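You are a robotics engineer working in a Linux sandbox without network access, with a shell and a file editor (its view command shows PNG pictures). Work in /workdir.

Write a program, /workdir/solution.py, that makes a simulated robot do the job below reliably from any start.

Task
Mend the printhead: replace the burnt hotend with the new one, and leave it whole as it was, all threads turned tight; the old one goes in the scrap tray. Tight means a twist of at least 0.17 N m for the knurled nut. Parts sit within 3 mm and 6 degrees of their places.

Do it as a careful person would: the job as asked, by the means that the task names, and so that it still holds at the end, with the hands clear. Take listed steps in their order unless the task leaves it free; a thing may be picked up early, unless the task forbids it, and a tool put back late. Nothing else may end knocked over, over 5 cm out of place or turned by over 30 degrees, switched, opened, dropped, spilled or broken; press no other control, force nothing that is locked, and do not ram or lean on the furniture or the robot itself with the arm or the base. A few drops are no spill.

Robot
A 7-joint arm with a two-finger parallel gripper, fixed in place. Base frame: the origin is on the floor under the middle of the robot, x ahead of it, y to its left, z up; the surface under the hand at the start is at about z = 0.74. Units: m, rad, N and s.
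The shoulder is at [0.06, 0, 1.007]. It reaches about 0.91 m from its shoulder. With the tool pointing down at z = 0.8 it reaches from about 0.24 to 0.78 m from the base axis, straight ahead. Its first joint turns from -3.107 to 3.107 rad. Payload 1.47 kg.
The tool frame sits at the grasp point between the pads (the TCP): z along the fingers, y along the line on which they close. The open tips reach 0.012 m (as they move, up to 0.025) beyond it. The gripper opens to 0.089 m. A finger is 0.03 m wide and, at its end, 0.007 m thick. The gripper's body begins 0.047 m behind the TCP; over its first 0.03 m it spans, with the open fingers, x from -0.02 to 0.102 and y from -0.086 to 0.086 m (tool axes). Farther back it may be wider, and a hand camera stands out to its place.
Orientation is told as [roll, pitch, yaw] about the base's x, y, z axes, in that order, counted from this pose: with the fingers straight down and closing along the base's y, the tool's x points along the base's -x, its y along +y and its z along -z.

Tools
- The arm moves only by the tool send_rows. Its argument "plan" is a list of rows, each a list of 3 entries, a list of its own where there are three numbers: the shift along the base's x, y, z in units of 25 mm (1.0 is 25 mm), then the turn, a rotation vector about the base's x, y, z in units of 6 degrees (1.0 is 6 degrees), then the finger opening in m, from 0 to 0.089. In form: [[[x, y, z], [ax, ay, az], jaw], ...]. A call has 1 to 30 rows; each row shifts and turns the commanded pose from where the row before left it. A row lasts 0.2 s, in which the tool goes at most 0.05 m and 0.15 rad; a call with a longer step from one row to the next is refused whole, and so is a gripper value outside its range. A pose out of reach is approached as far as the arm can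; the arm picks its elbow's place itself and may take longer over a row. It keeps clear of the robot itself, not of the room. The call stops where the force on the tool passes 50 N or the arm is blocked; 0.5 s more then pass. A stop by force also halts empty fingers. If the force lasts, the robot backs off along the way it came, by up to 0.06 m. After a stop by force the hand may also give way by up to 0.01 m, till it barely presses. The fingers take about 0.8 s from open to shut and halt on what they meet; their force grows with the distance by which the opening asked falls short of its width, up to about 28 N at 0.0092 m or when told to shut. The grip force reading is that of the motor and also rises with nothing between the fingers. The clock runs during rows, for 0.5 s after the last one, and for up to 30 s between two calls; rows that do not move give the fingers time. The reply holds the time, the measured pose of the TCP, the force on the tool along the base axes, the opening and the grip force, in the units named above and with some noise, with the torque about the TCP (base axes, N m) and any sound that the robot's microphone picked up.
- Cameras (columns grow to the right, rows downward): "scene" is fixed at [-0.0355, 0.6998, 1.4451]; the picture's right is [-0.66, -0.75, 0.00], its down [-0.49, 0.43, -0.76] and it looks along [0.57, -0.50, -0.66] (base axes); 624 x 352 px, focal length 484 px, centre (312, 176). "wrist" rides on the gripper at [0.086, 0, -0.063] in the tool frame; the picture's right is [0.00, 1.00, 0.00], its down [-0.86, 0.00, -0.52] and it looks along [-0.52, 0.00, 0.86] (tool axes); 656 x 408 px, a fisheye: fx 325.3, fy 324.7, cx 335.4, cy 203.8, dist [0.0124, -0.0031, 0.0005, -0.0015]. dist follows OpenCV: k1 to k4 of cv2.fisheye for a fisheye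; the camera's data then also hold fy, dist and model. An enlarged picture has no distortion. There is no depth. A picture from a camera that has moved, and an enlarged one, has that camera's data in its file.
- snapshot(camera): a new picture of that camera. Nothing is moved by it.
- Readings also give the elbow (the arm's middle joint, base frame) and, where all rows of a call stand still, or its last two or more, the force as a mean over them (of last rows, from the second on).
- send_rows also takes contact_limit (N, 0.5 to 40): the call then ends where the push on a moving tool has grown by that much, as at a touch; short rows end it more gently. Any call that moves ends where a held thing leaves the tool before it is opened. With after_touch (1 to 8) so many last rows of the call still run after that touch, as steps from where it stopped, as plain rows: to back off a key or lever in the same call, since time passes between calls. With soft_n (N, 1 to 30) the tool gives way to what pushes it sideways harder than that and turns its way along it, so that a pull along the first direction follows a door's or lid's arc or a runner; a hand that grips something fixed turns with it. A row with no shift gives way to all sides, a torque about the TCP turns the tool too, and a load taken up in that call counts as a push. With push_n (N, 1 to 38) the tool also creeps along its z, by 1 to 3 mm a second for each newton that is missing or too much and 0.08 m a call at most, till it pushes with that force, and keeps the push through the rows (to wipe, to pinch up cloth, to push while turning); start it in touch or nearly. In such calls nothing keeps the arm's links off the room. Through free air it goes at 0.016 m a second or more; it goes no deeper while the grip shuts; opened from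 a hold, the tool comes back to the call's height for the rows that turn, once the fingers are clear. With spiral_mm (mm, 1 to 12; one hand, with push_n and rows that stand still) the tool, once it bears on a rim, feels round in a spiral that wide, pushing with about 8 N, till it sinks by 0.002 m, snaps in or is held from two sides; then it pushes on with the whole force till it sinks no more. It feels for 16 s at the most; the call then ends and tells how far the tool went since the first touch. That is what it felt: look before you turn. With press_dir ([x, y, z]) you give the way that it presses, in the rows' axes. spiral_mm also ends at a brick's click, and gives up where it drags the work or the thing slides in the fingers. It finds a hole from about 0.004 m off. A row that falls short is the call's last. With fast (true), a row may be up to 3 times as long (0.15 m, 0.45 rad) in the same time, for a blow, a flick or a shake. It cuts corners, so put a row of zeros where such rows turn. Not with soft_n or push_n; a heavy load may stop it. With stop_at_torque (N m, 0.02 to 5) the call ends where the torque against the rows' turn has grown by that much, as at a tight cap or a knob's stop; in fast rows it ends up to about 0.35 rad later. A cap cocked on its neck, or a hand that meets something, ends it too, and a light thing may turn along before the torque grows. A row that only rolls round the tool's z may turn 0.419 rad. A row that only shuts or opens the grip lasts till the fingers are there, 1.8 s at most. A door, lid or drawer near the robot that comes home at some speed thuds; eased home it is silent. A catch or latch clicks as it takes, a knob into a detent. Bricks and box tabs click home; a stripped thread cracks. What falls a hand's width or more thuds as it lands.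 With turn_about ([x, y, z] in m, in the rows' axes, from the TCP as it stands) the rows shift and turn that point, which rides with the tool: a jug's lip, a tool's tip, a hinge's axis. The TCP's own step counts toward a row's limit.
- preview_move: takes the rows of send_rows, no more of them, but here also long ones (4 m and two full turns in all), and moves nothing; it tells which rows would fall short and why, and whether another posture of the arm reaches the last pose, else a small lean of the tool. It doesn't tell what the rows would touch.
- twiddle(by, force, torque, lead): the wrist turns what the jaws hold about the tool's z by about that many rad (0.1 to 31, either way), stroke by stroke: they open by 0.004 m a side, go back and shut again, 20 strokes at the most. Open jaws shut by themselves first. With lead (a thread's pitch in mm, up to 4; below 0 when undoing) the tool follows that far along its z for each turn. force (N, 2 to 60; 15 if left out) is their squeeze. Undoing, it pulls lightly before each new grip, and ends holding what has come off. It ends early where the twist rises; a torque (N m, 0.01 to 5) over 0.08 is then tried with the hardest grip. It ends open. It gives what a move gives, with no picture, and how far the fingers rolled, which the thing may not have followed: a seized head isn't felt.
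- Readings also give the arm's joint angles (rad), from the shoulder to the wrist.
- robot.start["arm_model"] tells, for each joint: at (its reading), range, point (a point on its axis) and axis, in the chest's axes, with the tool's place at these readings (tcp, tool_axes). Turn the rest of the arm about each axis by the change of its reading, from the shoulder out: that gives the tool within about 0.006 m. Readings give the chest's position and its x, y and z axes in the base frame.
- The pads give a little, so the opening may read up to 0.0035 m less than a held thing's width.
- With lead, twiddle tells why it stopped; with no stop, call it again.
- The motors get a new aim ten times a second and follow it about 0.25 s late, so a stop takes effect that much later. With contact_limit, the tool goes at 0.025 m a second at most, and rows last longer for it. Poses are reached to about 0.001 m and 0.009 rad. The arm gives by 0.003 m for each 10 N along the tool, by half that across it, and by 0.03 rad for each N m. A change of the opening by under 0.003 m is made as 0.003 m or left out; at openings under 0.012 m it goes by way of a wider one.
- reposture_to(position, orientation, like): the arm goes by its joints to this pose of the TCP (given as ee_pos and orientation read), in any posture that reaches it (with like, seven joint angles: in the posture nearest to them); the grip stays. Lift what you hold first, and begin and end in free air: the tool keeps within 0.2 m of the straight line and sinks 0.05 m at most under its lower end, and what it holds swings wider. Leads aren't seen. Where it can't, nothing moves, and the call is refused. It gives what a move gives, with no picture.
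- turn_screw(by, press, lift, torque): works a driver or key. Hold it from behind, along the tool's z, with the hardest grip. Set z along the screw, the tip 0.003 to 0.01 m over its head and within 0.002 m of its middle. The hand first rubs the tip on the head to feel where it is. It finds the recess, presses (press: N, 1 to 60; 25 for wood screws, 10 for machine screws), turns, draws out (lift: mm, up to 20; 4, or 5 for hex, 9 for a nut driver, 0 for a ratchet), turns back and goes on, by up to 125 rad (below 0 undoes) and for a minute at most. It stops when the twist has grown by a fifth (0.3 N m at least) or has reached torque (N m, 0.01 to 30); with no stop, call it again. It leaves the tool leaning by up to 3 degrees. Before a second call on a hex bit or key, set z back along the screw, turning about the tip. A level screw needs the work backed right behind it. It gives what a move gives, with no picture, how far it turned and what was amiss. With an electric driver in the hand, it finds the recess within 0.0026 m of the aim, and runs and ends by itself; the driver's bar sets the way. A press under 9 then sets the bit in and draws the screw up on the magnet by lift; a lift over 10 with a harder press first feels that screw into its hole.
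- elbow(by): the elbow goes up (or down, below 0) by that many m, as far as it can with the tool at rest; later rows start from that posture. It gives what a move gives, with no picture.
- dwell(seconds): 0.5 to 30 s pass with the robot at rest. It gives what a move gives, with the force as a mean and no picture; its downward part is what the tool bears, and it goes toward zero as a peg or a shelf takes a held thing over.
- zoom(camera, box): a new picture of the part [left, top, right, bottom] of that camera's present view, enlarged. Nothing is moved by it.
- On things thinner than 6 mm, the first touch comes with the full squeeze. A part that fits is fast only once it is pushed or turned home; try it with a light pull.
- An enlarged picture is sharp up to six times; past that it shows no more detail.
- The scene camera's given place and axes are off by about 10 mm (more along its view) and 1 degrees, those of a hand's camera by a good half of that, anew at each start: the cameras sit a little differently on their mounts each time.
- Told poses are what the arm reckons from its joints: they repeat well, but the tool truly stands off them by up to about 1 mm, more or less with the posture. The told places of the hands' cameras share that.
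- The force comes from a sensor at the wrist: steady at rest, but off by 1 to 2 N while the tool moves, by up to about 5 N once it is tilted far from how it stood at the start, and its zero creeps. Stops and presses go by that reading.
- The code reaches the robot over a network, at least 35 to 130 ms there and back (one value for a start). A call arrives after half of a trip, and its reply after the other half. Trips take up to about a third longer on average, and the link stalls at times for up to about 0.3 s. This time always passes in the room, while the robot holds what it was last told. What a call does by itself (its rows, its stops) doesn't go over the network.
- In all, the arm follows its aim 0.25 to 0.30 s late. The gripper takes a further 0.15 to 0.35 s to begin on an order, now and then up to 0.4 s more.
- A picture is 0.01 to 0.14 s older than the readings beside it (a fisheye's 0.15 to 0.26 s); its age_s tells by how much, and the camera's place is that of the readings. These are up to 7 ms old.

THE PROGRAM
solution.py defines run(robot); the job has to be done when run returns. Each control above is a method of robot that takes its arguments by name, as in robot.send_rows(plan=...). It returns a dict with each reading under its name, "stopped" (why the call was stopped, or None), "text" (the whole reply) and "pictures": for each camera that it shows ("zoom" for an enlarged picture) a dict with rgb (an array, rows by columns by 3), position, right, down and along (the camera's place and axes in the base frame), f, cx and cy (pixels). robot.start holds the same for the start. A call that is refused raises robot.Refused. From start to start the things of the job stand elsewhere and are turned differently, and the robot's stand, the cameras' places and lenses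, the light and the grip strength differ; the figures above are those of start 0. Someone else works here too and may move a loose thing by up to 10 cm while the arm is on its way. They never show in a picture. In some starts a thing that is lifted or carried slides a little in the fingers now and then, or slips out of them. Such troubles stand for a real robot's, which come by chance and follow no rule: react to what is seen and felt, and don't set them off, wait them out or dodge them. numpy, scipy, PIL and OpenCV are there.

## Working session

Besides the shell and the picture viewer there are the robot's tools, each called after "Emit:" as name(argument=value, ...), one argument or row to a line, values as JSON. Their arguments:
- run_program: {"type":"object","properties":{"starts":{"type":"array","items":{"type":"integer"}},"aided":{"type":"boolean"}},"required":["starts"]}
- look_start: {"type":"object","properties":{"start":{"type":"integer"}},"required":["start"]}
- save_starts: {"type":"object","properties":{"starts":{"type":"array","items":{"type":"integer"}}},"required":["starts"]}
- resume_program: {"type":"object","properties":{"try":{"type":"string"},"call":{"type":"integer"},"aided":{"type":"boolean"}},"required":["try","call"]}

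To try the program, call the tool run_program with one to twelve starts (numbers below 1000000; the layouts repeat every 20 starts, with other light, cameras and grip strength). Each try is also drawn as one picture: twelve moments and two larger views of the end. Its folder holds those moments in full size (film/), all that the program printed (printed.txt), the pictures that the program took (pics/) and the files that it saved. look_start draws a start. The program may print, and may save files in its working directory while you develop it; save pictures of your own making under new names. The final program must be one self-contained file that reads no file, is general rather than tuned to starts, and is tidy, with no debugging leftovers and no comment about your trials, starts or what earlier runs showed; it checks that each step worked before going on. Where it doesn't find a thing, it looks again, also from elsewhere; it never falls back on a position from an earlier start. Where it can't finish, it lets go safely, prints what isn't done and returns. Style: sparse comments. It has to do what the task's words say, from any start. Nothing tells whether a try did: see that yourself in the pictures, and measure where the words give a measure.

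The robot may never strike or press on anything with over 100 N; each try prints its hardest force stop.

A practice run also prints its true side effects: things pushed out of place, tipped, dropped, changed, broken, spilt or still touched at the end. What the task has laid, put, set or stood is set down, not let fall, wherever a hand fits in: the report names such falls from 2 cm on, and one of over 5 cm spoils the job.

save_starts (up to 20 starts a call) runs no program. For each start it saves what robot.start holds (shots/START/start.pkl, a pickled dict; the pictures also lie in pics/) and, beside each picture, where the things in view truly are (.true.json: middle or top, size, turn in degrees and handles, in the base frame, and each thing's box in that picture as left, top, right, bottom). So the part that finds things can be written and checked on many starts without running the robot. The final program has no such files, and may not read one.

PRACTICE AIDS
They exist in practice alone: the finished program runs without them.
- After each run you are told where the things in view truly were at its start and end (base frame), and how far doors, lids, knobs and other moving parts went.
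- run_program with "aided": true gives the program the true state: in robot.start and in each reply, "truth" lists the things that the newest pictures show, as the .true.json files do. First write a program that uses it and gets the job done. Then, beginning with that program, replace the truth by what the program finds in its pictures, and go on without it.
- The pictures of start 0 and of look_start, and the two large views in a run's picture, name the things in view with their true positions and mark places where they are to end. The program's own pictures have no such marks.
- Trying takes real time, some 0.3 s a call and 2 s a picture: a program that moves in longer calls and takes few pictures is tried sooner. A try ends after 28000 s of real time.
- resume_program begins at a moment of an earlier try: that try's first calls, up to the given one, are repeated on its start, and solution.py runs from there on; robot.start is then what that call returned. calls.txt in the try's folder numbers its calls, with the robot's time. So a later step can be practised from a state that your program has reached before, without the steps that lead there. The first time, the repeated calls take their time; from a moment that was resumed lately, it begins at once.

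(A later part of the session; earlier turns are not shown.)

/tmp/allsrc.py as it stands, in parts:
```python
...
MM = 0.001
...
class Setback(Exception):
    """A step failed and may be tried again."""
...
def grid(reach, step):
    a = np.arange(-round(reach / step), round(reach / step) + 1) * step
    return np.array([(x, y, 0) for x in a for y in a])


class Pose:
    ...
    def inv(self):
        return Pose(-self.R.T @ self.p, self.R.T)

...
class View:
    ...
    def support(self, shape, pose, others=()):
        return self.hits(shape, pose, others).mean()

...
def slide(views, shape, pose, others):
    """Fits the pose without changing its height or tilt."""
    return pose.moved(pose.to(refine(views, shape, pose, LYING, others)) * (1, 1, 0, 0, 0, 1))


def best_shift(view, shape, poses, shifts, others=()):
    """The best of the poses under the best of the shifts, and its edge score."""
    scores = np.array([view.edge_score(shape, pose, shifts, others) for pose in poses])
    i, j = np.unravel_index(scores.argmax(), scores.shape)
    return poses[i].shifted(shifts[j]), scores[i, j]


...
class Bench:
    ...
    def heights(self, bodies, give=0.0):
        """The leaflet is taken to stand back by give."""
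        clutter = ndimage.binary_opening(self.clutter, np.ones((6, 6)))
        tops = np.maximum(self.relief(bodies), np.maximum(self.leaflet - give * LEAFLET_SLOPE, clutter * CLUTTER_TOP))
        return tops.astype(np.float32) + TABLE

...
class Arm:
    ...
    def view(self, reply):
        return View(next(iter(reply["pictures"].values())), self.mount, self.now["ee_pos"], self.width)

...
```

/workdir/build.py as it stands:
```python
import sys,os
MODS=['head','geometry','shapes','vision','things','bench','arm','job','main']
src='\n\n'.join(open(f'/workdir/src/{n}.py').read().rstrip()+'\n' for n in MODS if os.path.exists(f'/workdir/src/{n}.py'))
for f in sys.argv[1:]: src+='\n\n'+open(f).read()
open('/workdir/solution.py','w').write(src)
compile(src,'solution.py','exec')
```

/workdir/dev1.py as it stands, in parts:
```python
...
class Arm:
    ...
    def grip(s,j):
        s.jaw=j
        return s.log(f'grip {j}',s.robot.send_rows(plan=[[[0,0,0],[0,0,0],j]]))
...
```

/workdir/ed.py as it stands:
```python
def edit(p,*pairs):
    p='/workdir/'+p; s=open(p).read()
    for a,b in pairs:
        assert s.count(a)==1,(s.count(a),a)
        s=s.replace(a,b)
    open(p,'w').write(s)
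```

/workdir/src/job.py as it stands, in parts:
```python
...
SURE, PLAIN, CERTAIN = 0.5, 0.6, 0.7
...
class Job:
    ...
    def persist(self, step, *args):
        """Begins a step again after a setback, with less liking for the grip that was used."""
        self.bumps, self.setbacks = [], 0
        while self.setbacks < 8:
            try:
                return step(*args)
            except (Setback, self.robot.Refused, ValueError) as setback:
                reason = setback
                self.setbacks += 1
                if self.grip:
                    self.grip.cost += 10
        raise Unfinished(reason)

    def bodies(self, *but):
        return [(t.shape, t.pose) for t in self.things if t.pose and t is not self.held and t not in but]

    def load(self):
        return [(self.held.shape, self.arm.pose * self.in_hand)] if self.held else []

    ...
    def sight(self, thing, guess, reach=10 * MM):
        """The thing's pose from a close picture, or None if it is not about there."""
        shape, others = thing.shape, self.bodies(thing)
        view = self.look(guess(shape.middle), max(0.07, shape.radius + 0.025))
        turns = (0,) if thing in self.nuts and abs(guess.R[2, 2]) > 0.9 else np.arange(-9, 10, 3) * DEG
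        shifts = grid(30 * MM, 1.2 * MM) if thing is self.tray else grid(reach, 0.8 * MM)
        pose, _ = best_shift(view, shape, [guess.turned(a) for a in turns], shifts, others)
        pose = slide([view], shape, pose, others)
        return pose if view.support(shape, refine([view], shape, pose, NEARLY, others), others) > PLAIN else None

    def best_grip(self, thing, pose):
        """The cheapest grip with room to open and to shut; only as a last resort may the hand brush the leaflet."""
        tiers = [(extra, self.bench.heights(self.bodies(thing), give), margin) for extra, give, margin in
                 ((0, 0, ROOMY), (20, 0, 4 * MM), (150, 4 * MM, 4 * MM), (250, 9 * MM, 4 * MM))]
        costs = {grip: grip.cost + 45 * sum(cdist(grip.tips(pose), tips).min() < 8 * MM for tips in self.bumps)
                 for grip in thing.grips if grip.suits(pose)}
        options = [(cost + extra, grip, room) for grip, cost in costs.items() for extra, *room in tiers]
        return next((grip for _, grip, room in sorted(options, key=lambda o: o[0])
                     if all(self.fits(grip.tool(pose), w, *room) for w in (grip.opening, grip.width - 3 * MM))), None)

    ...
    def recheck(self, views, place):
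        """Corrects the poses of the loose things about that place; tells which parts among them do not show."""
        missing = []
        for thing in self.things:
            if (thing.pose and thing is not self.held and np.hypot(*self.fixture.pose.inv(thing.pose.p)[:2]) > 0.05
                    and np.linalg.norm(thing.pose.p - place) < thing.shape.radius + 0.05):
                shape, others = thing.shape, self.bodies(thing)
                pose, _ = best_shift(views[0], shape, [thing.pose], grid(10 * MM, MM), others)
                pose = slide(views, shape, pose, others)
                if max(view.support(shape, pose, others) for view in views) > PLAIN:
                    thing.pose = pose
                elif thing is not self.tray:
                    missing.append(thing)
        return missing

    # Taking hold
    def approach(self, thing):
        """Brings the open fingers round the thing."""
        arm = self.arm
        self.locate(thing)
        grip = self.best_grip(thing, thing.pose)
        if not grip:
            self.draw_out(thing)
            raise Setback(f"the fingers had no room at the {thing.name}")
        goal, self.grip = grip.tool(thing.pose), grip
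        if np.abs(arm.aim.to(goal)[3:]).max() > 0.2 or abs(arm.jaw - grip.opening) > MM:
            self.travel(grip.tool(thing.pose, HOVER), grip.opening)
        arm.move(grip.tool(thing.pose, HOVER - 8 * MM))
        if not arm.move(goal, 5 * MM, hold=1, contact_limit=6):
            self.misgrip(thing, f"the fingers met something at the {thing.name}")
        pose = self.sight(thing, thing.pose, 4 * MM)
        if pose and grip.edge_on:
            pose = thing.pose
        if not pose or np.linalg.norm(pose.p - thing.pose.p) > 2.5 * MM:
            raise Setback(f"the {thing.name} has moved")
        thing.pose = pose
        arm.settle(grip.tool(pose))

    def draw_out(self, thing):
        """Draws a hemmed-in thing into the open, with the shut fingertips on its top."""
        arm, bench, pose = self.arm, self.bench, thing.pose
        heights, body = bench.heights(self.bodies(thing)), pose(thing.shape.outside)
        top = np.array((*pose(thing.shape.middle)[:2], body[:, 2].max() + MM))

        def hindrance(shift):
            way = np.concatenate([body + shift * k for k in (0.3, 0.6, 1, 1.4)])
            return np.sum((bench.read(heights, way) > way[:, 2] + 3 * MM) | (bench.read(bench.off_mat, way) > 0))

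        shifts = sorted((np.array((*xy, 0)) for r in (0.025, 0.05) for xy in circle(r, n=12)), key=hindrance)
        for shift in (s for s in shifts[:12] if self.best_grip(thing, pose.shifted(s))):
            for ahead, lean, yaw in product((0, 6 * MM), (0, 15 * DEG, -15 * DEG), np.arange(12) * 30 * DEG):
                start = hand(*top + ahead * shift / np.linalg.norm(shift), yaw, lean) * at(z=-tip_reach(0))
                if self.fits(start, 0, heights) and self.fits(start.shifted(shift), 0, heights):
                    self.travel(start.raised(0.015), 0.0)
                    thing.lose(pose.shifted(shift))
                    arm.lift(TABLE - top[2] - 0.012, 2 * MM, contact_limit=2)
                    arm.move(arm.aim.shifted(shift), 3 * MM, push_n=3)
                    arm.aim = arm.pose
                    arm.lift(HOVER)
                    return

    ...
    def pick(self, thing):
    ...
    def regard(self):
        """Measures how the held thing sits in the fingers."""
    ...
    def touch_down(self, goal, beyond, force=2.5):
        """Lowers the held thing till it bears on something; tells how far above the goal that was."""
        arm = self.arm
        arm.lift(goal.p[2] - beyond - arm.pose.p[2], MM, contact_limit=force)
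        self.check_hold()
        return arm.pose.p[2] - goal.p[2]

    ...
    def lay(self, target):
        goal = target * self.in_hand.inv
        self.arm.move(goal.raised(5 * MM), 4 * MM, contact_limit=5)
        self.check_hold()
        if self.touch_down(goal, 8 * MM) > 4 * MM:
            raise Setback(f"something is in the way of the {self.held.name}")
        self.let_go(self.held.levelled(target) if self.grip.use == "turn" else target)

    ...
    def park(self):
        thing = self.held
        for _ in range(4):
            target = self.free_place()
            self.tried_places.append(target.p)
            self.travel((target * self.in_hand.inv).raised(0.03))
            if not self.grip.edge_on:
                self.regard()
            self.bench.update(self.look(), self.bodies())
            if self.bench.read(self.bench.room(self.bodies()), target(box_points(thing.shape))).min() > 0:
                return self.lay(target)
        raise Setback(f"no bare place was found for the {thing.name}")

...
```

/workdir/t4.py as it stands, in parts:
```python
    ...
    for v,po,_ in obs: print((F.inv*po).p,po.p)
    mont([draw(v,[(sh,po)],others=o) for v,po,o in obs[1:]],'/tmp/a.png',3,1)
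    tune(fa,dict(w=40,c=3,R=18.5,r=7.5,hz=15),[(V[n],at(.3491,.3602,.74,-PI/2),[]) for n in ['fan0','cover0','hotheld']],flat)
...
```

View /tmp/fit.png

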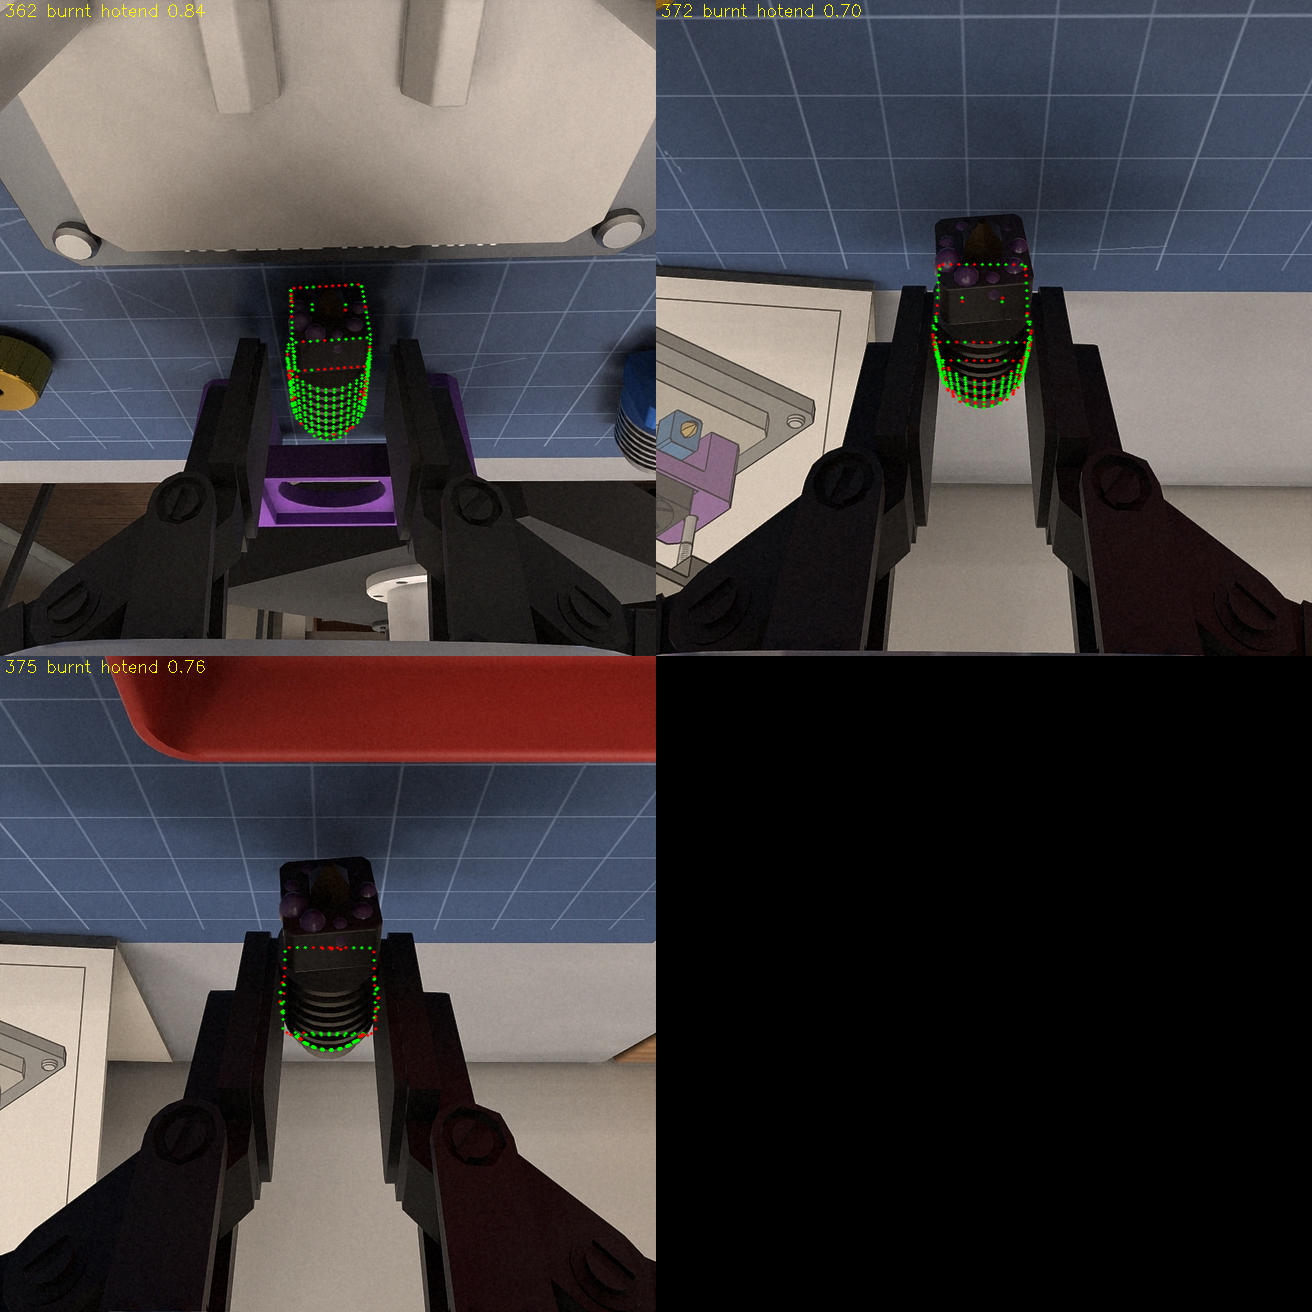

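```bash
cd /workdir && python3 - <<'E'
from ed import edit
edit('src/job.py',
('''            try:
                return step(*args)
            except (Setback''','''            try:
                if self.held and self.held not in args:
                    self.park()
                return step(*args)
            except (Setback'''),
('''            if (thing.pose and thing is not self.held and np.hypot(*self.fixture.pose.inv(thing.pose.p)[:2]) > 0.05
                    and np.linalg.norm(thing.pose.p - place) < thing.shape.radius + 0.05):
                shape, others = thing.shape, self.bodies(thing)
                pose, _ = best_shift(views[0], shape, [thing.pose], grid(10 * MM, MM), others)
                pose = slide(views, shape, pose, others)
                if max(view.support(shape, pose, others) for view in views) > PLAIN:
                    thing.pose = pose
                elif thing is not self.tray:
                    missing.append(thing)
        return missing
''','''            shape, others = thing.shape, self.bodies(thing)
            pose, _ = best_shift(views[0], shape, [thing.pose], grid(10 * MM, MM), others)
            pose = slide(views, shape, pose, others)
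            if max(view.support(shape, pose, others) for view in views) > PLAIN:
                thing.pose = pose
            elif thing is not self.tray:
                missing.append(thing)
        return missing
'''),
('''        missing = []
        for thing in self.things:
''','''        missing = []
        for thing in self.loose(place, 0.05):
'''),
('''    def load(self):
''','''    def loose(self, place, within):
        """The things that lie about that place and are not on the fixture."""
        return [t for t in self.things if t.pose and t is not self.held
                and np.hypot(*self.fixture.pose.inv(t.pose.p)[:2]) > 0.05
                and np.linalg.norm(t.pose.p - place) < t.shape.radius + within]

    def load(self):
'''),
('''    def best_grip(self, thing, pose):
''','''    def best_grip(self, thing, pose, *without):
'''),
('''self.bench.heights(self.bodies(thing), give), margin) for extra''','''self.bench.heights(self.bodies(thing, *without), give), margin) for extra'''),
('''            self.draw_out(thing)
            raise Setback(f"the fingers had no''','''            self.make_room(thing)
            raise Setback(f"the fingers had no'''),
('''    def draw_out(self, thing):
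''','''    def make_room(self, thing):
        """Lays a part that is in the fingers' way elsewhere, or else moves the thing itself."""
        for other in self.loose(thing.pose.p, 0.06):
            if self.best_grip(thing, thing.pose, other) and self.best_grip(other, other.pose):
                self.tried_places.append(other.pose.p)
                self.pick(other)
                return self.park()
        self.draw_out(thing)

    def draw_out(self, thing):
'''),
('''            if not self.grip.edge_on:
                self.regard()
''','''            if self.grip.use == "seat":
                self.regard()
'''),
('''        if self.touch_down(goal, 8 * MM) > 4 * MM:
''','''        # With a spare grip, it is not known how the thing hangs.
        if self.touch_down(goal, 8 * MM) > (4 if self.grip.use == "seat" else 12) * MM:
'''),
)
E
cat e10.py; cat e8.py; cat drop.py; grep -n "saved 6" runs/051_start132/log.txt runs/051_start126/log.txt; sed -n 404,412p runs/051_start132/log.txt | cut -c1-200
```

```text
# resume in mid-step: seed.txt = "RUN STATE LOSTTHING step:thing ..."
ARGS=open('/workdir/seed.txt').read().split()
def run(robot):
    job=restore(robot,f'/workdir/runs/{ARGS[0]}/state_{ARGS[1]}.pkl'); a=job.arm
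    a.now=robot.start; a.aim=a.pose; a.jaw=min(.089,a.width)
    T=dict(nut=job.nuts[0],nut1=job.nuts[1],cover=job.cover,fan=job.fan,clamp=job.clamp,new=job.new,burnt=job.burnt)
    if ARGS[2] in T: T[ARGS[2]].lose(a.pose); job.grip=T[ARGS[2]].grips[0]
    for item in ARGS[3:]:
        step,name=item.split(':'); EVENTS.clear()
        try:
            log('=====',item); job.persist(getattr(job,step),T[name])
        except Exception as e:
            log(traceback.format_exc()); print(item,*EVENTS,repr(e)); return
        print(item,*EVENTS,[t['tilt'] for t in job.robot.last_truth or [] if t['name']==NAMES.get(T[name].name,T[name].name) and 'tilt' in t])
    job.withdraw()
_pick=Job.pick
def pick(job,thing):
    _pick(job,thing); EVENTS.append(f'{job.grip.use[0]}{job.grip.cost:.0f}')
Job.pick=pick
# forced drops during the real steps
ARGS=open('/workdir/seed.txt').read().split(); SEED,SRC=int(ARGS[0]),ARGS[1]
def run(robot):
    D=Dropper(robot); job=restore(D,f'/workdir/runs/{SRC}/state_{ARGS[2]}.pkl'); rng=np.random.default_rng(SEED)
    T=dict(nut=job.nuts[0],nut1=job.nuts[1],cover=job.cover,fan=job.fan,clamp=job.clamp,new=job.new,burnt=job.burnt)
    for item in ARGS[3:]:
        step,name,count=item.split(':'); t=T[name]; EVENTS.clear(); left=[int(count)]
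        def arm_drop():
            if left[0]>0 and job.grip.use=='seat': left[0]-=1; D.rows=int(rng.integers(3,26))
        D.on_pick=arm_drop
        try:
            log('=====',item)
            job.persist(getattr(job,step),t)
            D.rows=None
        except Exception as e:
            log(traceback.format_exc()); print(item,*EVENTS,repr(e)); return
        print(item,*EVENTS)
_pick=Job.pick
def pick(job,thing):
    _pick(job,thing); EVENTS.append(job.grip.use[0]) if job.grip.use!='seat' else None; job.robot.r.on_pick()
Job.pick=pick
class Dropper:
    """dev only: lets go of the held thing after so many rows"""
    def __init__(s, robot): s.r = robot; s.start = robot.start; s.Refused = robot.Refused; s.rows = None; s.extra = 0
    def __getattr__(s, name): return getattr(s.r, name)
    def send_rows(s, plan, **kw):
        if s.rows is None or not JOB.held or kw or len(plan) < 4: return s.r.send_rows(plan=plan, **kw)
        if s.rows >= len(plan) + 2:
            s.rows -= len(plan) + 2; return s.r.send_rows(plan=plan, **kw)
        k, s.rows = s.rows, None
        plan = plan + [[[0, 0, 0], [0, 0, 0], 0.0]] * 6
        w = min(0.089, JOB.arm.width + 0.008)
        plan = [[a, b, w if i >= k else 0.0] for i, (a, b, _) in enumerate(plan[:k + 4])][:30]
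        r = s.r.send_rows(plan=plan)
        JOB.arm.jaw = w
        log('DROP', JOB.held.name, 'row', k, mm(JOB.fixture.pose.inv((JOB.arm.pose * JOB.in_hand).p)))
        r['stopped'] = 'the held thing left the tool'; return r
runs/051_start132/log.txt:344:== saved 6 call 307
runs/051_start126/log.txt:338:== saved 6 call 301
  364  {'n': 2, 'd': [-0.0, 0.1, 0.0]} t593.8 [0.4162,-0.1261,0.8698] [-0.003,0.002,-1.864] [-0.3,0.0,0.0] 0.0888 0.1 -0.01 j3,7 -0.03 -1.613 
    fit#365 burnt hotend support 0.84 [415.9, -124.9, 751.3] yaw -51.9 tilt 0.1 fx [-86.4, -81.7, 11.3] yaw 82.9 tilt 0.1
  366  {'n': 30, 'd': [2.6, -2.0, -66.4]} t601.5 [0.4191,-0.1286,0.8031] [-0.002,0.262,0.522] [-0.2,0.3,0.4] 0.0 22.7 0.01 j3,7 0.384 2.602 
  367  {'n': 1, 'd': [0.0, 0.0, 0.0]} t602.3 [0.4191,-0.1288,0.8034] [-0.002,0.262,0.524] [-0.2,0.1,0.4] 0.0 22.9 0.0 j3,7 0.384 2.599 
  368  {'contact_limit': 8, 'n': 2, 'd': [0.0, 0.0, -2.3]} t603.3 [0.4192,-0.1289,0.8008] [-0.002,0.262,0.524] [0.1,0.3,0.5] 0.0 22.3 0.0 j3,7 0.382 2.604 
  369  {'contact_limit': 2, 'n': 18, 'd': [0.0, 0.0, -34.9]} t605.6 [0.4194,-0.129,0.7886] [-0.002,0.262,0.524] [0.0,0.0,0.9] 0.0 22.8 0.0 j3,7 0.372 2.627 ['stopped in row 8: the force on the tool ch
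  370  {'push_n': 3, 'n': 9, 'd': [-12.5, -21.7, 0.0]} t608.0 [0.405,-0.1511,0.783] [-0.002,0.262,0.524] [-0.2,0.2,0.6] 0.0 22.6 0.01 j3,7 0.337 2.581 
  371  {'n': 4, 'd': [0.0, 0.0, 35.0]} t609.5 [0.4051,-0.1512,0.8185] [-0.002,0.26,0.524] [-0.3,0.1,0.4] 0.0 22.9 0.0 j3,7 0.347 2.513 
!! Setback the fingers had no room at the burnt hotend
```

```bash
cd /workdir && echo "051_start132 6 burnt discard:burnt mount:new mount:clamp" > seed.txt && python3 build.py dev.py e10.py
```

```text
(no output)
```

Emit:
resume_program(
  try="051_start132",
  call=364,
  aided=true,
)

```text
start 132: the program ran to its end; ended at 862 s after 173 calls; force stops 0; side effects: none; picture: runs/052_start132/film.png
truly, at the start (base frame, m): new hotend middle [0.42, -0.341, 0.751], turned -25.0 degrees; purple clamp middle [0.414, -0.244, 0.774], turned -135.0 degrees; black fan middle [0.414, -0.244, 0.793], turned -135.0 degrees; grey fan cover middle [0.414, -0.244, 0.798], turned -135.0 degrees; knurled nut middle [0.437, -0.221, 0.813], turned -135.0 degrees; knurled nut middle [0.39, -0.267, 0.813], turned -135.0 degrees; burnt hotend middle [0.408, -0.239, 0.769], turned -135.0 degrees; scrap tray top [0.498, -0.034, 0.744], turned -158.0 degrees; leaflet middle [0.536, -0.438, 0.873], turned -135.0 degrees
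truly, at the end (base frame, m): new hotend middle [0.408, -0.239, 0.769], turned -135.0 degrees; purple clamp middle [0.414, -0.244, 0.774], turned -135.0 degrees; black fan middle [0.544, -0.153, 0.747], turned -135.0 degrees; grey fan cover middle [0.261, -0.346, 0.748], turned -135.0 degrees; knurled nut middle [0.306, -0.277, 0.747], turned -163.0 degrees; knurled nut middle [0.487, -0.176, 0.747], turned -158.0 degrees; burnt hotend middle [0.498, -0.035, 0.755], turned -83.0 degrees; scrap tray top [0.498, -0.034, 0.744], turned -158.0 degrees; leaflet middle [0.536, -0.438, 0.873], turned -135.0 degrees; scrap tray middle [0.498, -0.034, 0.753], turned -158.0 degrees
discard:burnt [0.91 e1 t0/13] s0 the fingers had no room at the burnt hotend [0.85 e1 t0/78] s0 [0.88 e1 t21/70] m62 s10 [83]
mount:new s0 [0]
mount:clamp s3 [0]
```

```bash
cd /workdir && echo "051_start126 6 burnt discard:burnt" > seed.txt && grep -n "!!\|IDENT" runs/052_start132/log.txt | cut -c1-150; sed -n '/IDENTIFY burnt hotend 0.78/,/fingers met/p' runs/051_start126/log.txt | cut -c1-200; grep DROP runs/051_start126/log.txt
```

```text
13:IDENTIFY burnt hotend 0.91 fx [-86.1, -81.6, 11.0] yaw 83.2 tilt 0.0 truth ([-87.0, -80.9, 11.0], 13) err 1.1 10s
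34:!! Setback the fingers had no room at the burnt hotend
48:IDENTIFY burnt hotend 0.85 fx [-115.0, -112.5, 11.0] yaw 107.8 tilt 0.0 truth ([-116.1, -112.6, 11.0], 78) err 0.7 9s
66:!! Setback the burnt hotend slipped out of the fingers
77:IDENTIFY burnt hotend 0.88 fx [-176.6, -96.9, 21.0] yaw 71.9 tilt 21.4 truth ([-177.6, -96.1, 22.0], 70) err 1.2 9s
IDENTIFY burnt hotend 0.78 fx [-3.7, -91.9, 11.0] yaw 178.2 tilt 0.0 truth ([-4.4, -92.0, 11.0], 174) err 0.5 28s
  335  {'n': 20, 'd': [12.0, -13.6, -69.4]} t543.6 [0.3675,-0.1932,0.8096] [0.004,-0.006,2.321] [0.2,-0.2,0.1] 0.0291 0.1 0.0 j3,7 -0.14 0.274 
  336  {'contact_limit': 8, 'n': 2, 'd': [0.0, 0.0, -3.9]} t544.6 [0.3678,-0.1931,0.8064] [0.004,-0.006,2.323] [0.0,-0.3,0.2] 0.0291 0.1 0.0 j3,7 -0.14 0.271 
    fit#337 burnt hotend support 0.86 [352.3, -176.5, 751.1] yaw 43.0 tilt 0.1 fx [-4.3, -91.5, 11.1] yaw 178.3 tilt 0.1
  338  {'n': 2, 'd': [0.7, 0.2, 0.0]} t546.3 [0.3678,-0.1931,0.8065] [0.004,-0.006,2.323] [0.0,-0.4,0.3] 0.0291 0.0 0.0 j3,7 -0.14 0.271 
    fit#339 burnt hotend support 0.86 [352.1, -176.3, 750.9] yaw 43.0 tilt 0.1 fx [-4.3, -91.7, 10.9] yaw 178.3 tilt 0.1
  340  {'n': 1, 'd': [-0.1, 0.1, -8.0]} t547.8 [0.3678,-0.1932,0.7983] [0.004,-0.006,2.323] [-0.1,-0.4,0.1] 0.0291 0.0 0.0 j3,7 -0.14 0.267 
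  341  {'contact_limit': 6, 'n': 7, 'd': [0.0, 0.0, -27.0]} t549.9 [0.3677,-0.1929,0.773] [0.004,-0.006,2.321] [-0.4,-0.5,1.0] 0.0288 0.0 0.0 j3,7 -0.138 0.25 ['stopped in row 7: the force on the tool
  342  {'n': 4, 'd': [0.8, -1.0, 33.8]} t551.6 [0.368,-0.1944,0.8068] [-0.002,0.002,2.321] [-0.2,-0.5,0.1] 0.0291 0.1 0.0 j3,7 -0.145 0.264 
!! Setback the fingers met something at the burnt hotend
DROP burnt hotend row 8 [0.2, -8.5, 35.4]
```

Emit:
resume_program(
  try="051_start126",
  call=352,
  aided=true,
)

```text
start 126: the program ran to its end; ended at 685 s after 58 calls; force stops 0; side effects: none; picture: runs/053_start126/film.png
truly, at the start (base frame, m): new hotend middle [0.258, -0.226, 0.751], turned 62.0 degrees; purple clamp middle [0.414, -0.244, 0.774], turned -135.0 degrees; black fan middle [0.414, -0.244, 0.793], turned -135.0 degrees; grey fan cover middle [0.414, -0.244, 0.798], turned -135.0 degrees; knurled nut middle [0.437, -0.221, 0.813], turned -135.0 degrees; knurled nut middle [0.39, -0.267, 0.813], turned -135.0 degrees; burnt hotend middle [0.408, -0.239, 0.769], turned -135.0 degrees; scrap tray top [0.548, -0.045, 0.744], turned -135.0 degrees; leaflet middle [0.489, -0.45, 0.873], turned -142.0 degrees
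truly, at the end (base frame, m): new hotend middle [0.258, -0.226, 0.751], turned 62.0 degrees; purple clamp middle [0.432, -0.229, 0.774], turned -39.0 degrees; black fan middle [0.245, -0.373, 0.747], turned -135.0 degrees; grey fan cover middle [0.3, -0.307, 0.748], turned -135.0 degrees; knurled nut middle [0.415, -0.103, 0.747], turned -166.0 degrees; knurled nut middle [0.494, -0.183, 0.747], turned -157.0 degrees; burnt hotend middle [0.545, -0.071, 0.755], turned 116.0 degrees; scrap tray top [0.548, -0.045, 0.744], turned -135.0 degrees; scrap tray middle [0.548, -0.045, 0.753], turned -135.0 degrees; orange filament spool middle [0.739, 0.18, 0.816], turned -130.0 degrees; leaflet middle [0.489, -0.45, 0.873], turned -142.0 degrees
discard:burnt [0.63 e27 t17/174] [0.76 e0 t0/174] m45 s0 [0.93 e1 t17/161] [161]
```

```bash
cd /workdir && cut -c1-190 runs/053_start126/log.txt | sed -n 1,80p
```

```text
===== discard:burnt
  302  {'n': 17, 'd': [195.2, 127.5, -8.2]} t573.7 [0.5463,-0.0479,0.8718] [-0.004,-0.001,-1.656] [0.0,-0.4,0.4] 0.0888 0.1 -0.01 j3,7 0.014 -1.58 
    fit#303 scrap tray support 0.86 [547.8, -44.9, 740.6] yaw 44.4 tilt 0.2 fx [-235.7, -47.2, 0.6] yaw 179.6 tilt 0.2
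  304  {'n': 1, 'd': [0.0, 0.0, 5.6]} t575.2 [0.5463,-0.0478,0.8773] [-0.004,-0.001,-1.656] [0.0,-0.6,0.4] 0.0888 0.0 -0.01 j3,7 0.014 -1.58 
  305  {'n': 17, 'd': [-195.1, -127.5, 83.9]} t579.2 [0.3513,-0.1762,0.9608] [-0.007,0.005,-2.037] [0.1,-0.4,0.3] 0.0888 0.0 0.0 j3,7 -0.159 -1.588 
  307  {'n': 7, 'd': [4.6, -4.4, -60.0]} t581.4 [0.3559,-0.1798,0.9008] [-0.002,0.002,-2.741] [0.0,-0.4,0.2] 0.0888 0.1 0.0 j3,7 -0.07 -0.929 
  308  {'contact_limit': 8, 'n': 3, 'd': [0.0, 0.0, -20.0]} t583.0 [0.3562,-0.1797,0.8809] [-0.002,0.002,-2.741] [0.0,-0.6,0.4] 0.0888 0.2 0.0 j3,7 -0.075 -0.93 
  310  {'n': 12, 'd': [0.0, 0.0, 0.0]} t586.0 [0.3556,-0.1804,0.8808] [-0.002,0.002,-1.346] [0.0,-0.5,0.2] 0.0888 0.0 0.0 j3,7 -0.286 -2.257 
    fit#311 clamp support 0.42 [320.2, -143.6, 740.0] yaw -134.1 tilt 0.0 fx [-4.7, -137.4, 0.0] yaw 1.1 tilt 0.0
    fit#311 clamp support 0.44 [320.2, -143.6, 740.0] yaw -134.1 tilt 0.0 fx [-4.7, -137.4, 0.0] yaw 1.1 tilt 0.0
IDENTIFY burnt hotend 0.63 fx [-11.6, -102.2, 38.1] yaw 176.7 tilt 17.2 truth ([-4.4, -92.0, 11.0], 174) err 27.1 9s
IDENTIFY burnt hotend 0.76 fx [-3.8, -91.9, 11.0] yaw 178.0 tilt 0.0 truth ([-4.4, -92.0, 11.0], 174) err 0.5 9s
  312  {'n': 20, 'd': [12.0, -13.6, -69.4]} t609.0 [0.3671,-0.1932,0.8106] [-0.005,0.0,2.314] [0.4,-0.5,0.3] 0.0288 0.0 0.0 j3,7 -0.072 0.262 
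  313  {'contact_limit': 8, 'n': 2, 'd': [0.0, 0.0, -3.9]} t610.0 [0.3674,-0.1935,0.8075] [-0.005,0.002,2.316] [-0.1,-0.5,0.3] 0.0288 0.1 0.0 j3,7 -0.073 0.26 
    fit#314 burnt hotend support 0.87 [352.0, -176.6, 750.9] yaw 43.1 tilt 0.1 fx [-4.0, -91.6, 10.9] yaw 178.3 tilt 0.1
  315  {'n': 2, 'd': [0.5, -0.1, 0.0]} t611.6 [0.3674,-0.1935,0.8075] [-0.005,0.002,2.316] [0.0,-0.5,0.3] 0.0288 0.1 0.0 j3,7 -0.073 0.26 
    fit#316 burnt hotend support 0.87 [352.0, -176.6, 750.8] yaw 43.1 tilt 0.1 fx [-4.0, -91.7, 10.8] yaw 178.3 tilt 0.1
  317  {'n': 1, 'd': [0.0, -0.0, -8.0]} t612.9 [0.3682,-0.1936,0.7992] [-0.005,0.0,2.316] [0.0,-0.6,0.3] 0.0288 0.0 0.01 j3,7 -0.073 0.258 
  318  {'contact_limit': 6, 'n': 7, 'd': [0.0, 0.0, -27.0]} t614.9 [0.3678,-0.1939,0.773] [-0.003,0.002,2.314] [-0.9,0.4,3.6] 0.0288 0.5 -0.03 j3,7 -0.073 0.25 
    fit#319 burnt hotend support 0.82 [351.9, -176.6, 750.9] yaw 42.9 tilt 0.1 fx [-4.0, -91.7, 10.9] yaw 178.2 tilt 0.1
  320  {'n': 1, 'd': [0.4, -0.2, -1.0]} t616.2 [0.368,-0.1939,0.7729] [0.0,0.004,2.321] [-3.4,1.3,7.1] 0.0291 1.0 -0.05 j3,7 -0.073 0.251 
  321  {'n': 1, 'd': [0.2, -0.2, -0.7]} t617.0 [0.368,-0.1939,0.7729] [0.0,0.004,2.321] [-3.3,1.2,6.8] 0.0291 0.9 -0.06 j3,7 -0.073 0.25 
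  322  {'n': 1, 'd': [0.2, -0.2, -0.7]} t617.8 [0.368,-0.1939,0.7729] [0.0,0.004,2.321] [-4.7,2.0,9.5] 0.0291 0.3 -0.05 j3,7 -0.073 0.251 
  323  {'n': 1, 'd': [0.1, -0.1, -0.6]} t618.6 [0.3685,-0.1941,0.7729] [0.0,-0.007,2.32] [-5.3,2.3,12.7] 0.0291 1.2 -0.04 j3,7 -0.073 0.25 
  324  {'n': 1, 'd': [-0.1, -0.0, -0.6]} t619.4 [0.3685,-0.1941,0.7729] [0.0,-0.007,2.32] [-5.1,2.3,12.4] 0.0291 1.5 -0.04 j3,7 -0.073 0.25 
  325  {'n': 1, 'd': [0.0, 0.0, 0.0]} t621.0 [0.3695,-0.1951,0.7731] [0.0,0.003,2.324] [-2.9,1.7,12.7] 0.0179 27.6 -0.01 j3,7 -0.075 0.248 
  326  {'n': 4, 'd': [0.0, 0.0, 6.0]} t622.4 [0.3683,-0.1938,0.7736] [0.0,-0.002,2.325] [0.1,-0.4,0.0] 0.0179 27.7 0.0 j3,7 -0.075 0.248 
  327  {'n': 2, 'd': [0.0, 0.0, 18.5]} t623.5 [0.3688,-0.194,0.7927] [0.0,-0.002,2.325] [0.0,-0.4,-0.4] 0.0179 27.6 -0.01 j3,7 -0.077 0.257 
  328  {'n': 24, 'd': [207.8, 41.5, 10.2]} t629.0 [0.5755,-0.1532,0.8034] [-0.007,0.005,-0.794] [0.2,-0.7,0.0] 0.0179 28.1 -0.01 j3,7 0.328 -2.487 
  330  {'contact_limit': 5, 'n': 7, 'd': [1.5, -0.3, -25.4]} t631.0 [0.5767,-0.1529,0.7772] [0.004,-0.007,-0.787] [0.5,-0.6,-0.1] 0.0179 27.7 -0.02 j3,7 0.314 -2.477 
  331  {'contact_limit': 2.5, 'n': 13, 'd': [0.0, 0.0, -12.2]} t633.2 [0.5774,-0.1531,0.773] [0.004,-0.009,-0.787] [0.2,-0.4,0.9] 0.0179 27.9 -0.01 j3,7 0.311 -2.473 ['stopped in row 8: the 
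  332  {'n': 1, 'd': [0.0, 0.0, 0.0]} t634.4 [0.5774,-0.1531,0.773] [0.004,-0.009,-0.787] [0.2,-0.4,0.5] 0.0291 0.1 0.0 j3,7 0.311 -2.473 
  333  {'n': 5, 'd': [0.0, 0.0, 35.0]} t636.1 [0.5772,-0.1531,0.8079] [0.004,-0.009,-0.787] [0.2,-0.6,0.2] 0.0291 0.1 0.0 j3,7 0.335 -2.496 
  334  {'n': 27, 'd': [-4.3, 3.5, -2.3]} t642.2 [0.5718,-0.1501,0.806] [0.0,0.354,2.348] [0.7,-0.9,0.5] 0.0291 0.0 0.02 j3,7 -0.559 0.627 
    fit#335 burnt hotend support 0.91 [598.1, -168.7, 751.4] yaw -135.1 tilt 0.0 fx [-184.3, 76.1, 11.4] yaw 0.1 tilt 0.0
  336  {'n': 1, 'd': [3.1, 3.0, -8.1]} t643.5 [0.5747,-0.1479,0.7968] [0.002,0.353,2.349] [0.7,-0.8,0.6] 0.0291 0.0 0.01 j3,7 -0.539 0.625 
  337  {'contact_limit': 6, 'n': 7, 'd': [0.0, 0.0, -27.0]} t645.5 [0.5751,-0.1475,0.7702] [0.0,0.353,2.349] [0.7,-0.8,0.7] 0.0291 0.0 0.01 j3,7 -0.487 0.611 
    fit#338 burnt hotend support 0.90 [598.0, -169.0, 751.4] yaw -135.3 tilt 0.1 fx [-184.0, 76.2, 11.4] yaw -0.0 tilt 0.1
  339  {'n': 1, 'd': [0.8, 0.5, 0.3]} t646.8 [0.5762,-0.1466,0.7705] [0.0,0.354,2.349] [0.6,-0.9,0.6] 0.0291 0.1 0.01 j3,7 -0.487 0.613 
  340  {'n': 1, 'd': [-0.1, -0.2, 0.0]} t647.6 [0.5761,-0.1467,0.7705] [0.0,0.354,2.349] [0.7,-0.9,0.6] 0.0291 0.0 0.0 j3,7 -0.487 0.613 
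  341  {'n': 1, 'd': [0.0, 0.0, 0.0]} t648.8 [0.576,-0.1467,0.7708] [0.0,0.354,2.358] [0.3,-0.9,1.4] 0.0188 27.8 0.0 j3,7 -0.483 0.604 
  342  {'n': 4, 'd': [0.0, 0.0, 6.0]} t650.2 [0.5759,-0.1467,0.7769] [0.0,0.352,2.358] [0.8,-0.9,0.3] 0.0188 28.3 0.0 j3,7 -0.494 0.606 
  343  {'n': 1, 'd': [0.0, 0.0, 2.4]} t651.3 [0.5759,-0.1467,0.7785] [0.0,0.352,2.358] [0.7,-0.8,0.3] 0.0188 28.2 0.01 j3,7 -0.497 0.607 
  344  {'n': 11, 'd': [-56.2, 85.8, 30.6]} t653.8 [0.5203,-0.0603,0.8104] [0.003,0.353,-2.625] [0.9,0.0,1.2] 0.0 22.4 0.04 j3,7 0.499 -1.175 ['stopped in row 11: the held thing left the tool
!! Setback the burnt hotend slipped out of the fingers
  345  {'n': 1, 'd': [0.0, 0.0, 6.0]} t654.6 [0.5201,-0.0598,0.816] [0.003,0.353,-2.627] [0.5,-0.1,1.2] 0.0 21.9 0.01 j3,7 0.497 -1.166 
  346  {'n': 11, 'd': [27.5, 15.1, 53.6]} t657.4 [0.5487,-0.0453,0.8703] [0.005,0.002,-1.656] [0.3,-0.5,0.7] 0.0 21.6 -0.01 j3,7 0.463 -1.491 
    fit#347 scrap tray support 0.86 [547.5, -44.9, 740.4] yaw 44.3 tilt 0.3 fx [-235.6, -47.5, 0.4] yaw 179.5 tilt 0.3
  348  {'n': 9, 'd': [0.0, 0.0, 90.0]} t660.7 [0.5485,-0.0454,0.9607] [0.005,0.002,-1.658] [0.4,-0.6,0.4] 0.0 22.1 -0.01 j3,7 0.466 -1.548 
  349  {'n': 2, 'd': [-0.2, 0.3, 0.0]} t662.7 [0.5481,-0.0453,0.9605] [0.005,0.002,-1.658] [0.4,-0.6,0.4] 0.0888 0.1 0.0 j3,7 0.466 -1.548 
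  351  {'n': 7, 'd': [-1.7, -17.7, -60.0]} t664.9 [0.5463,-0.0623,0.8998] [-0.002,-0.002,-2.388] [0.3,-0.5,0.4] 0.0888 0.1 0.0 j3,7 0.394 -0.827 
  352  {'contact_limit': 8, 'n': 3, 'd': [0.0, 0.0, -20.0]} t666.5 [0.5464,-0.0623,0.8803] [-0.002,-0.002,-2.386] [0.4,-0.4,0.5] 0.0888 0.1 0.0 j3,7 0.389 -0.817 
  354  {'n': 12, 'd': [0.0, 0.0, 0.0]} t669.5 [0.5462,-0.0621,0.8798] [0.0,-0.003,-0.983] [0.3,-0.5,0.4] 0.0888 0.0 0.0 j3,7 0.574 -2.182 
    fit#355 scrap tray support 0.72 [547.3, -44.9, 740.0] yaw 44.5 tilt 0.0 fx [-235.4, -47.6, 0.0] yaw 179.8 tilt 0.0
    fit#355 scrap tray support 0.60 [547.3, -44.9, 740.0] yaw 44.5 tilt 0.0 fx [-235.4, -47.6, 0.0] yaw 179.8 tilt 0.0
IDENTIFY burnt hotend 0.93 fx [-214.7, -30.9, 14.0] yaw 71.3 tilt 17.0 truth ([-215.4, -30.7, 15.0], 161) err 1.0 10s
  356  {'n': 7, 'd': [-1.6, -8.8, -8.3]} t681.7 [0.5441,-0.0714,0.8719] [0.0,-0.004,-1.702] [0.3,-0.3,0.5] 0.0888 0.0 0.0 j3,7 0.475 -1.492 
  357  {'contact_limit': 8, 'n': 2, 'd': [0.0, 0.0, -1.7]} t682.7 [0.5443,-0.0714,0.8697] [0.0,-0.004,-1.7] [0.3,-0.3,0.5] 0.0888 0.0 -0.01 j3,7 0.475 -1.492 
    fit#358 burnt hotend support 0.91 [544.4, -70.9, 755.0] yaw -64.0 tilt 17.1 fx [-215.0, -31.2, 15.0] yaw 71.2 tilt 17.1
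  359  {'n': 6, 'd': [0.0, 0.0, 90.0]} t685.1 [0.544,-0.0716,0.9596] [0.0,-0.004,-1.7] [0.3,-0.5,0.4] 0.0888 0.0 -0.02 j3,7 0.478 -1.553 
```

View /workdir/runs/053_start126/film.png

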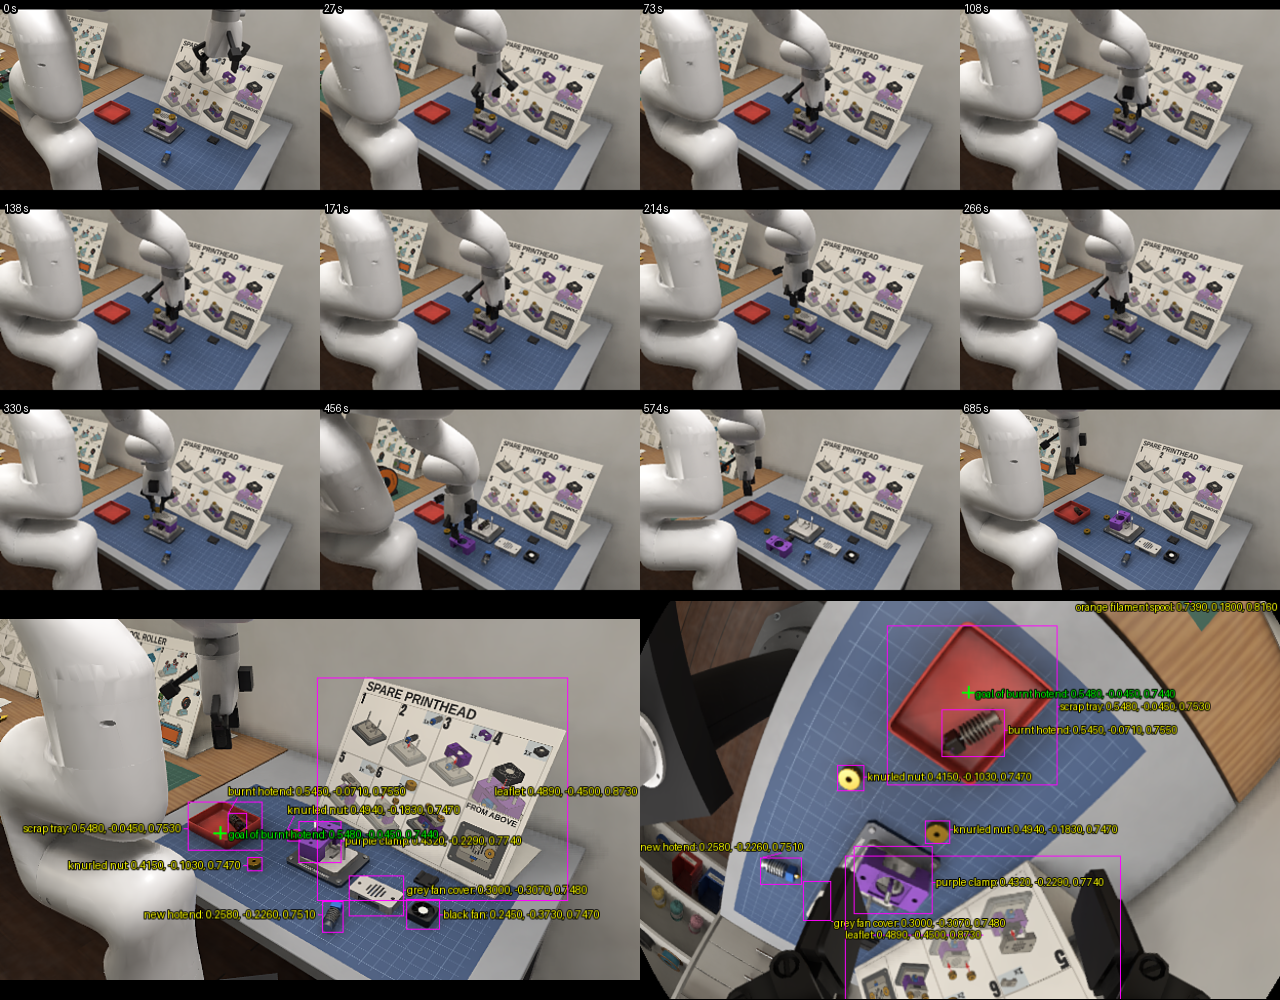

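```bash
cd /workdir && ls runs/053_start126/pics/*.png runs/053_start126/film | tr '\n' ' ' | sed 's#runs/053_start126/##g'; grep -n "TRUE\|fit#.*clamp" runs/051_start126/log.txt | tail -8 | cut -c1-200; python3 - <<'E'
import cv2,glob,numpy as np
fs=sorted(glob.glob('/workdir/runs/053_start126/pics/*.png'),key=lambda p:int(p.split('/')[-1].split('_')[0]))
ims=[]
for f in fs:
    im=cv2.imread(f); im=cv2.resize(im,(320,320) if im.shape[0]==im.shape[1] else (320,200)); c=np.zeros((320,320,3),np.uint8); c[:im.shape[0]]=im
    cv2.putText(c,f.split('/')[-1],(4,16),0,.5,(0,255,255),1); ims.append(c)
ims=ims[:16]; ims+=[0*ims[0]]*(-len(ims)%4)
cv2.imwrite('/tmp/a.png',np.vstack([np.hstack(ims[i:i+4]) for i in range(0,len(ims),4)]))
E
```

```text
pics/399_zoom.png pics/402_wrist.png pics/405_zoom.png pics/407_zoom.png pics/411_zoom.png pics/413_zoom.png pics/416_zoom.png pics/426_wrist.png pics/433_zoom.png pics/436_zoom.png pics/445_zoom.png pics/448_wrist.png pics/451_zoom.png pics/453_zoom.png pics/457_zoom.png  film: 00_0s.png 01_27s.png 02_73s.png 03_108s.png 04_138s.png 05_171s.png 06_214s.png 07_266s.png 08_330s.png 09_456s.png 10_574s.png 11_685s.png 49:TRUE 1 [('new', [0.258, -0.226, 0.751], 62.0, 0), ('clamp', [0.414, -0.244, 0.774], -135.0, 0), ('fan', [0.414, -0.244, 0.793], -135.0, 0), ('cover', [0.414, -0.244, 0.798], -135.0, 0), ('nut', [0.
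320:    fit#283 clamp support 0.94 [413.8, -244.0, 757.5] yaw -135.0 tilt 0.1 fx [-0.4, -0.2, 17.5] yaw 0.2 tilt 0.1
323:    fit#286 clamp support 0.99 [413.2, -244.3, 757.6] yaw -135.1 tilt 0.1 fx [0.2, -0.4, 17.6] yaw 0.2 tilt 0.1
333:    fit#296 clamp (held) support 0.97 [329.8, -153.8, 768.5] yaw -135.5 tilt 0.5 fx [-4.4, -123.4, 28.5] yaw -0.3 tilt 0.5
371:    fit#334 clamp support 0.49 [319.8, -143.5, 740.0] yaw -133.9 tilt 0.0 fx [-4.5, -137.7, 0.0] yaw 1.3 tilt 0.0
372:    fit#334 clamp support 0.46 [319.8, -143.5, 740.0] yaw -133.9 tilt 0.0 fx [-4.5, -137.7, 0.0] yaw 1.3 tilt 0.0
```

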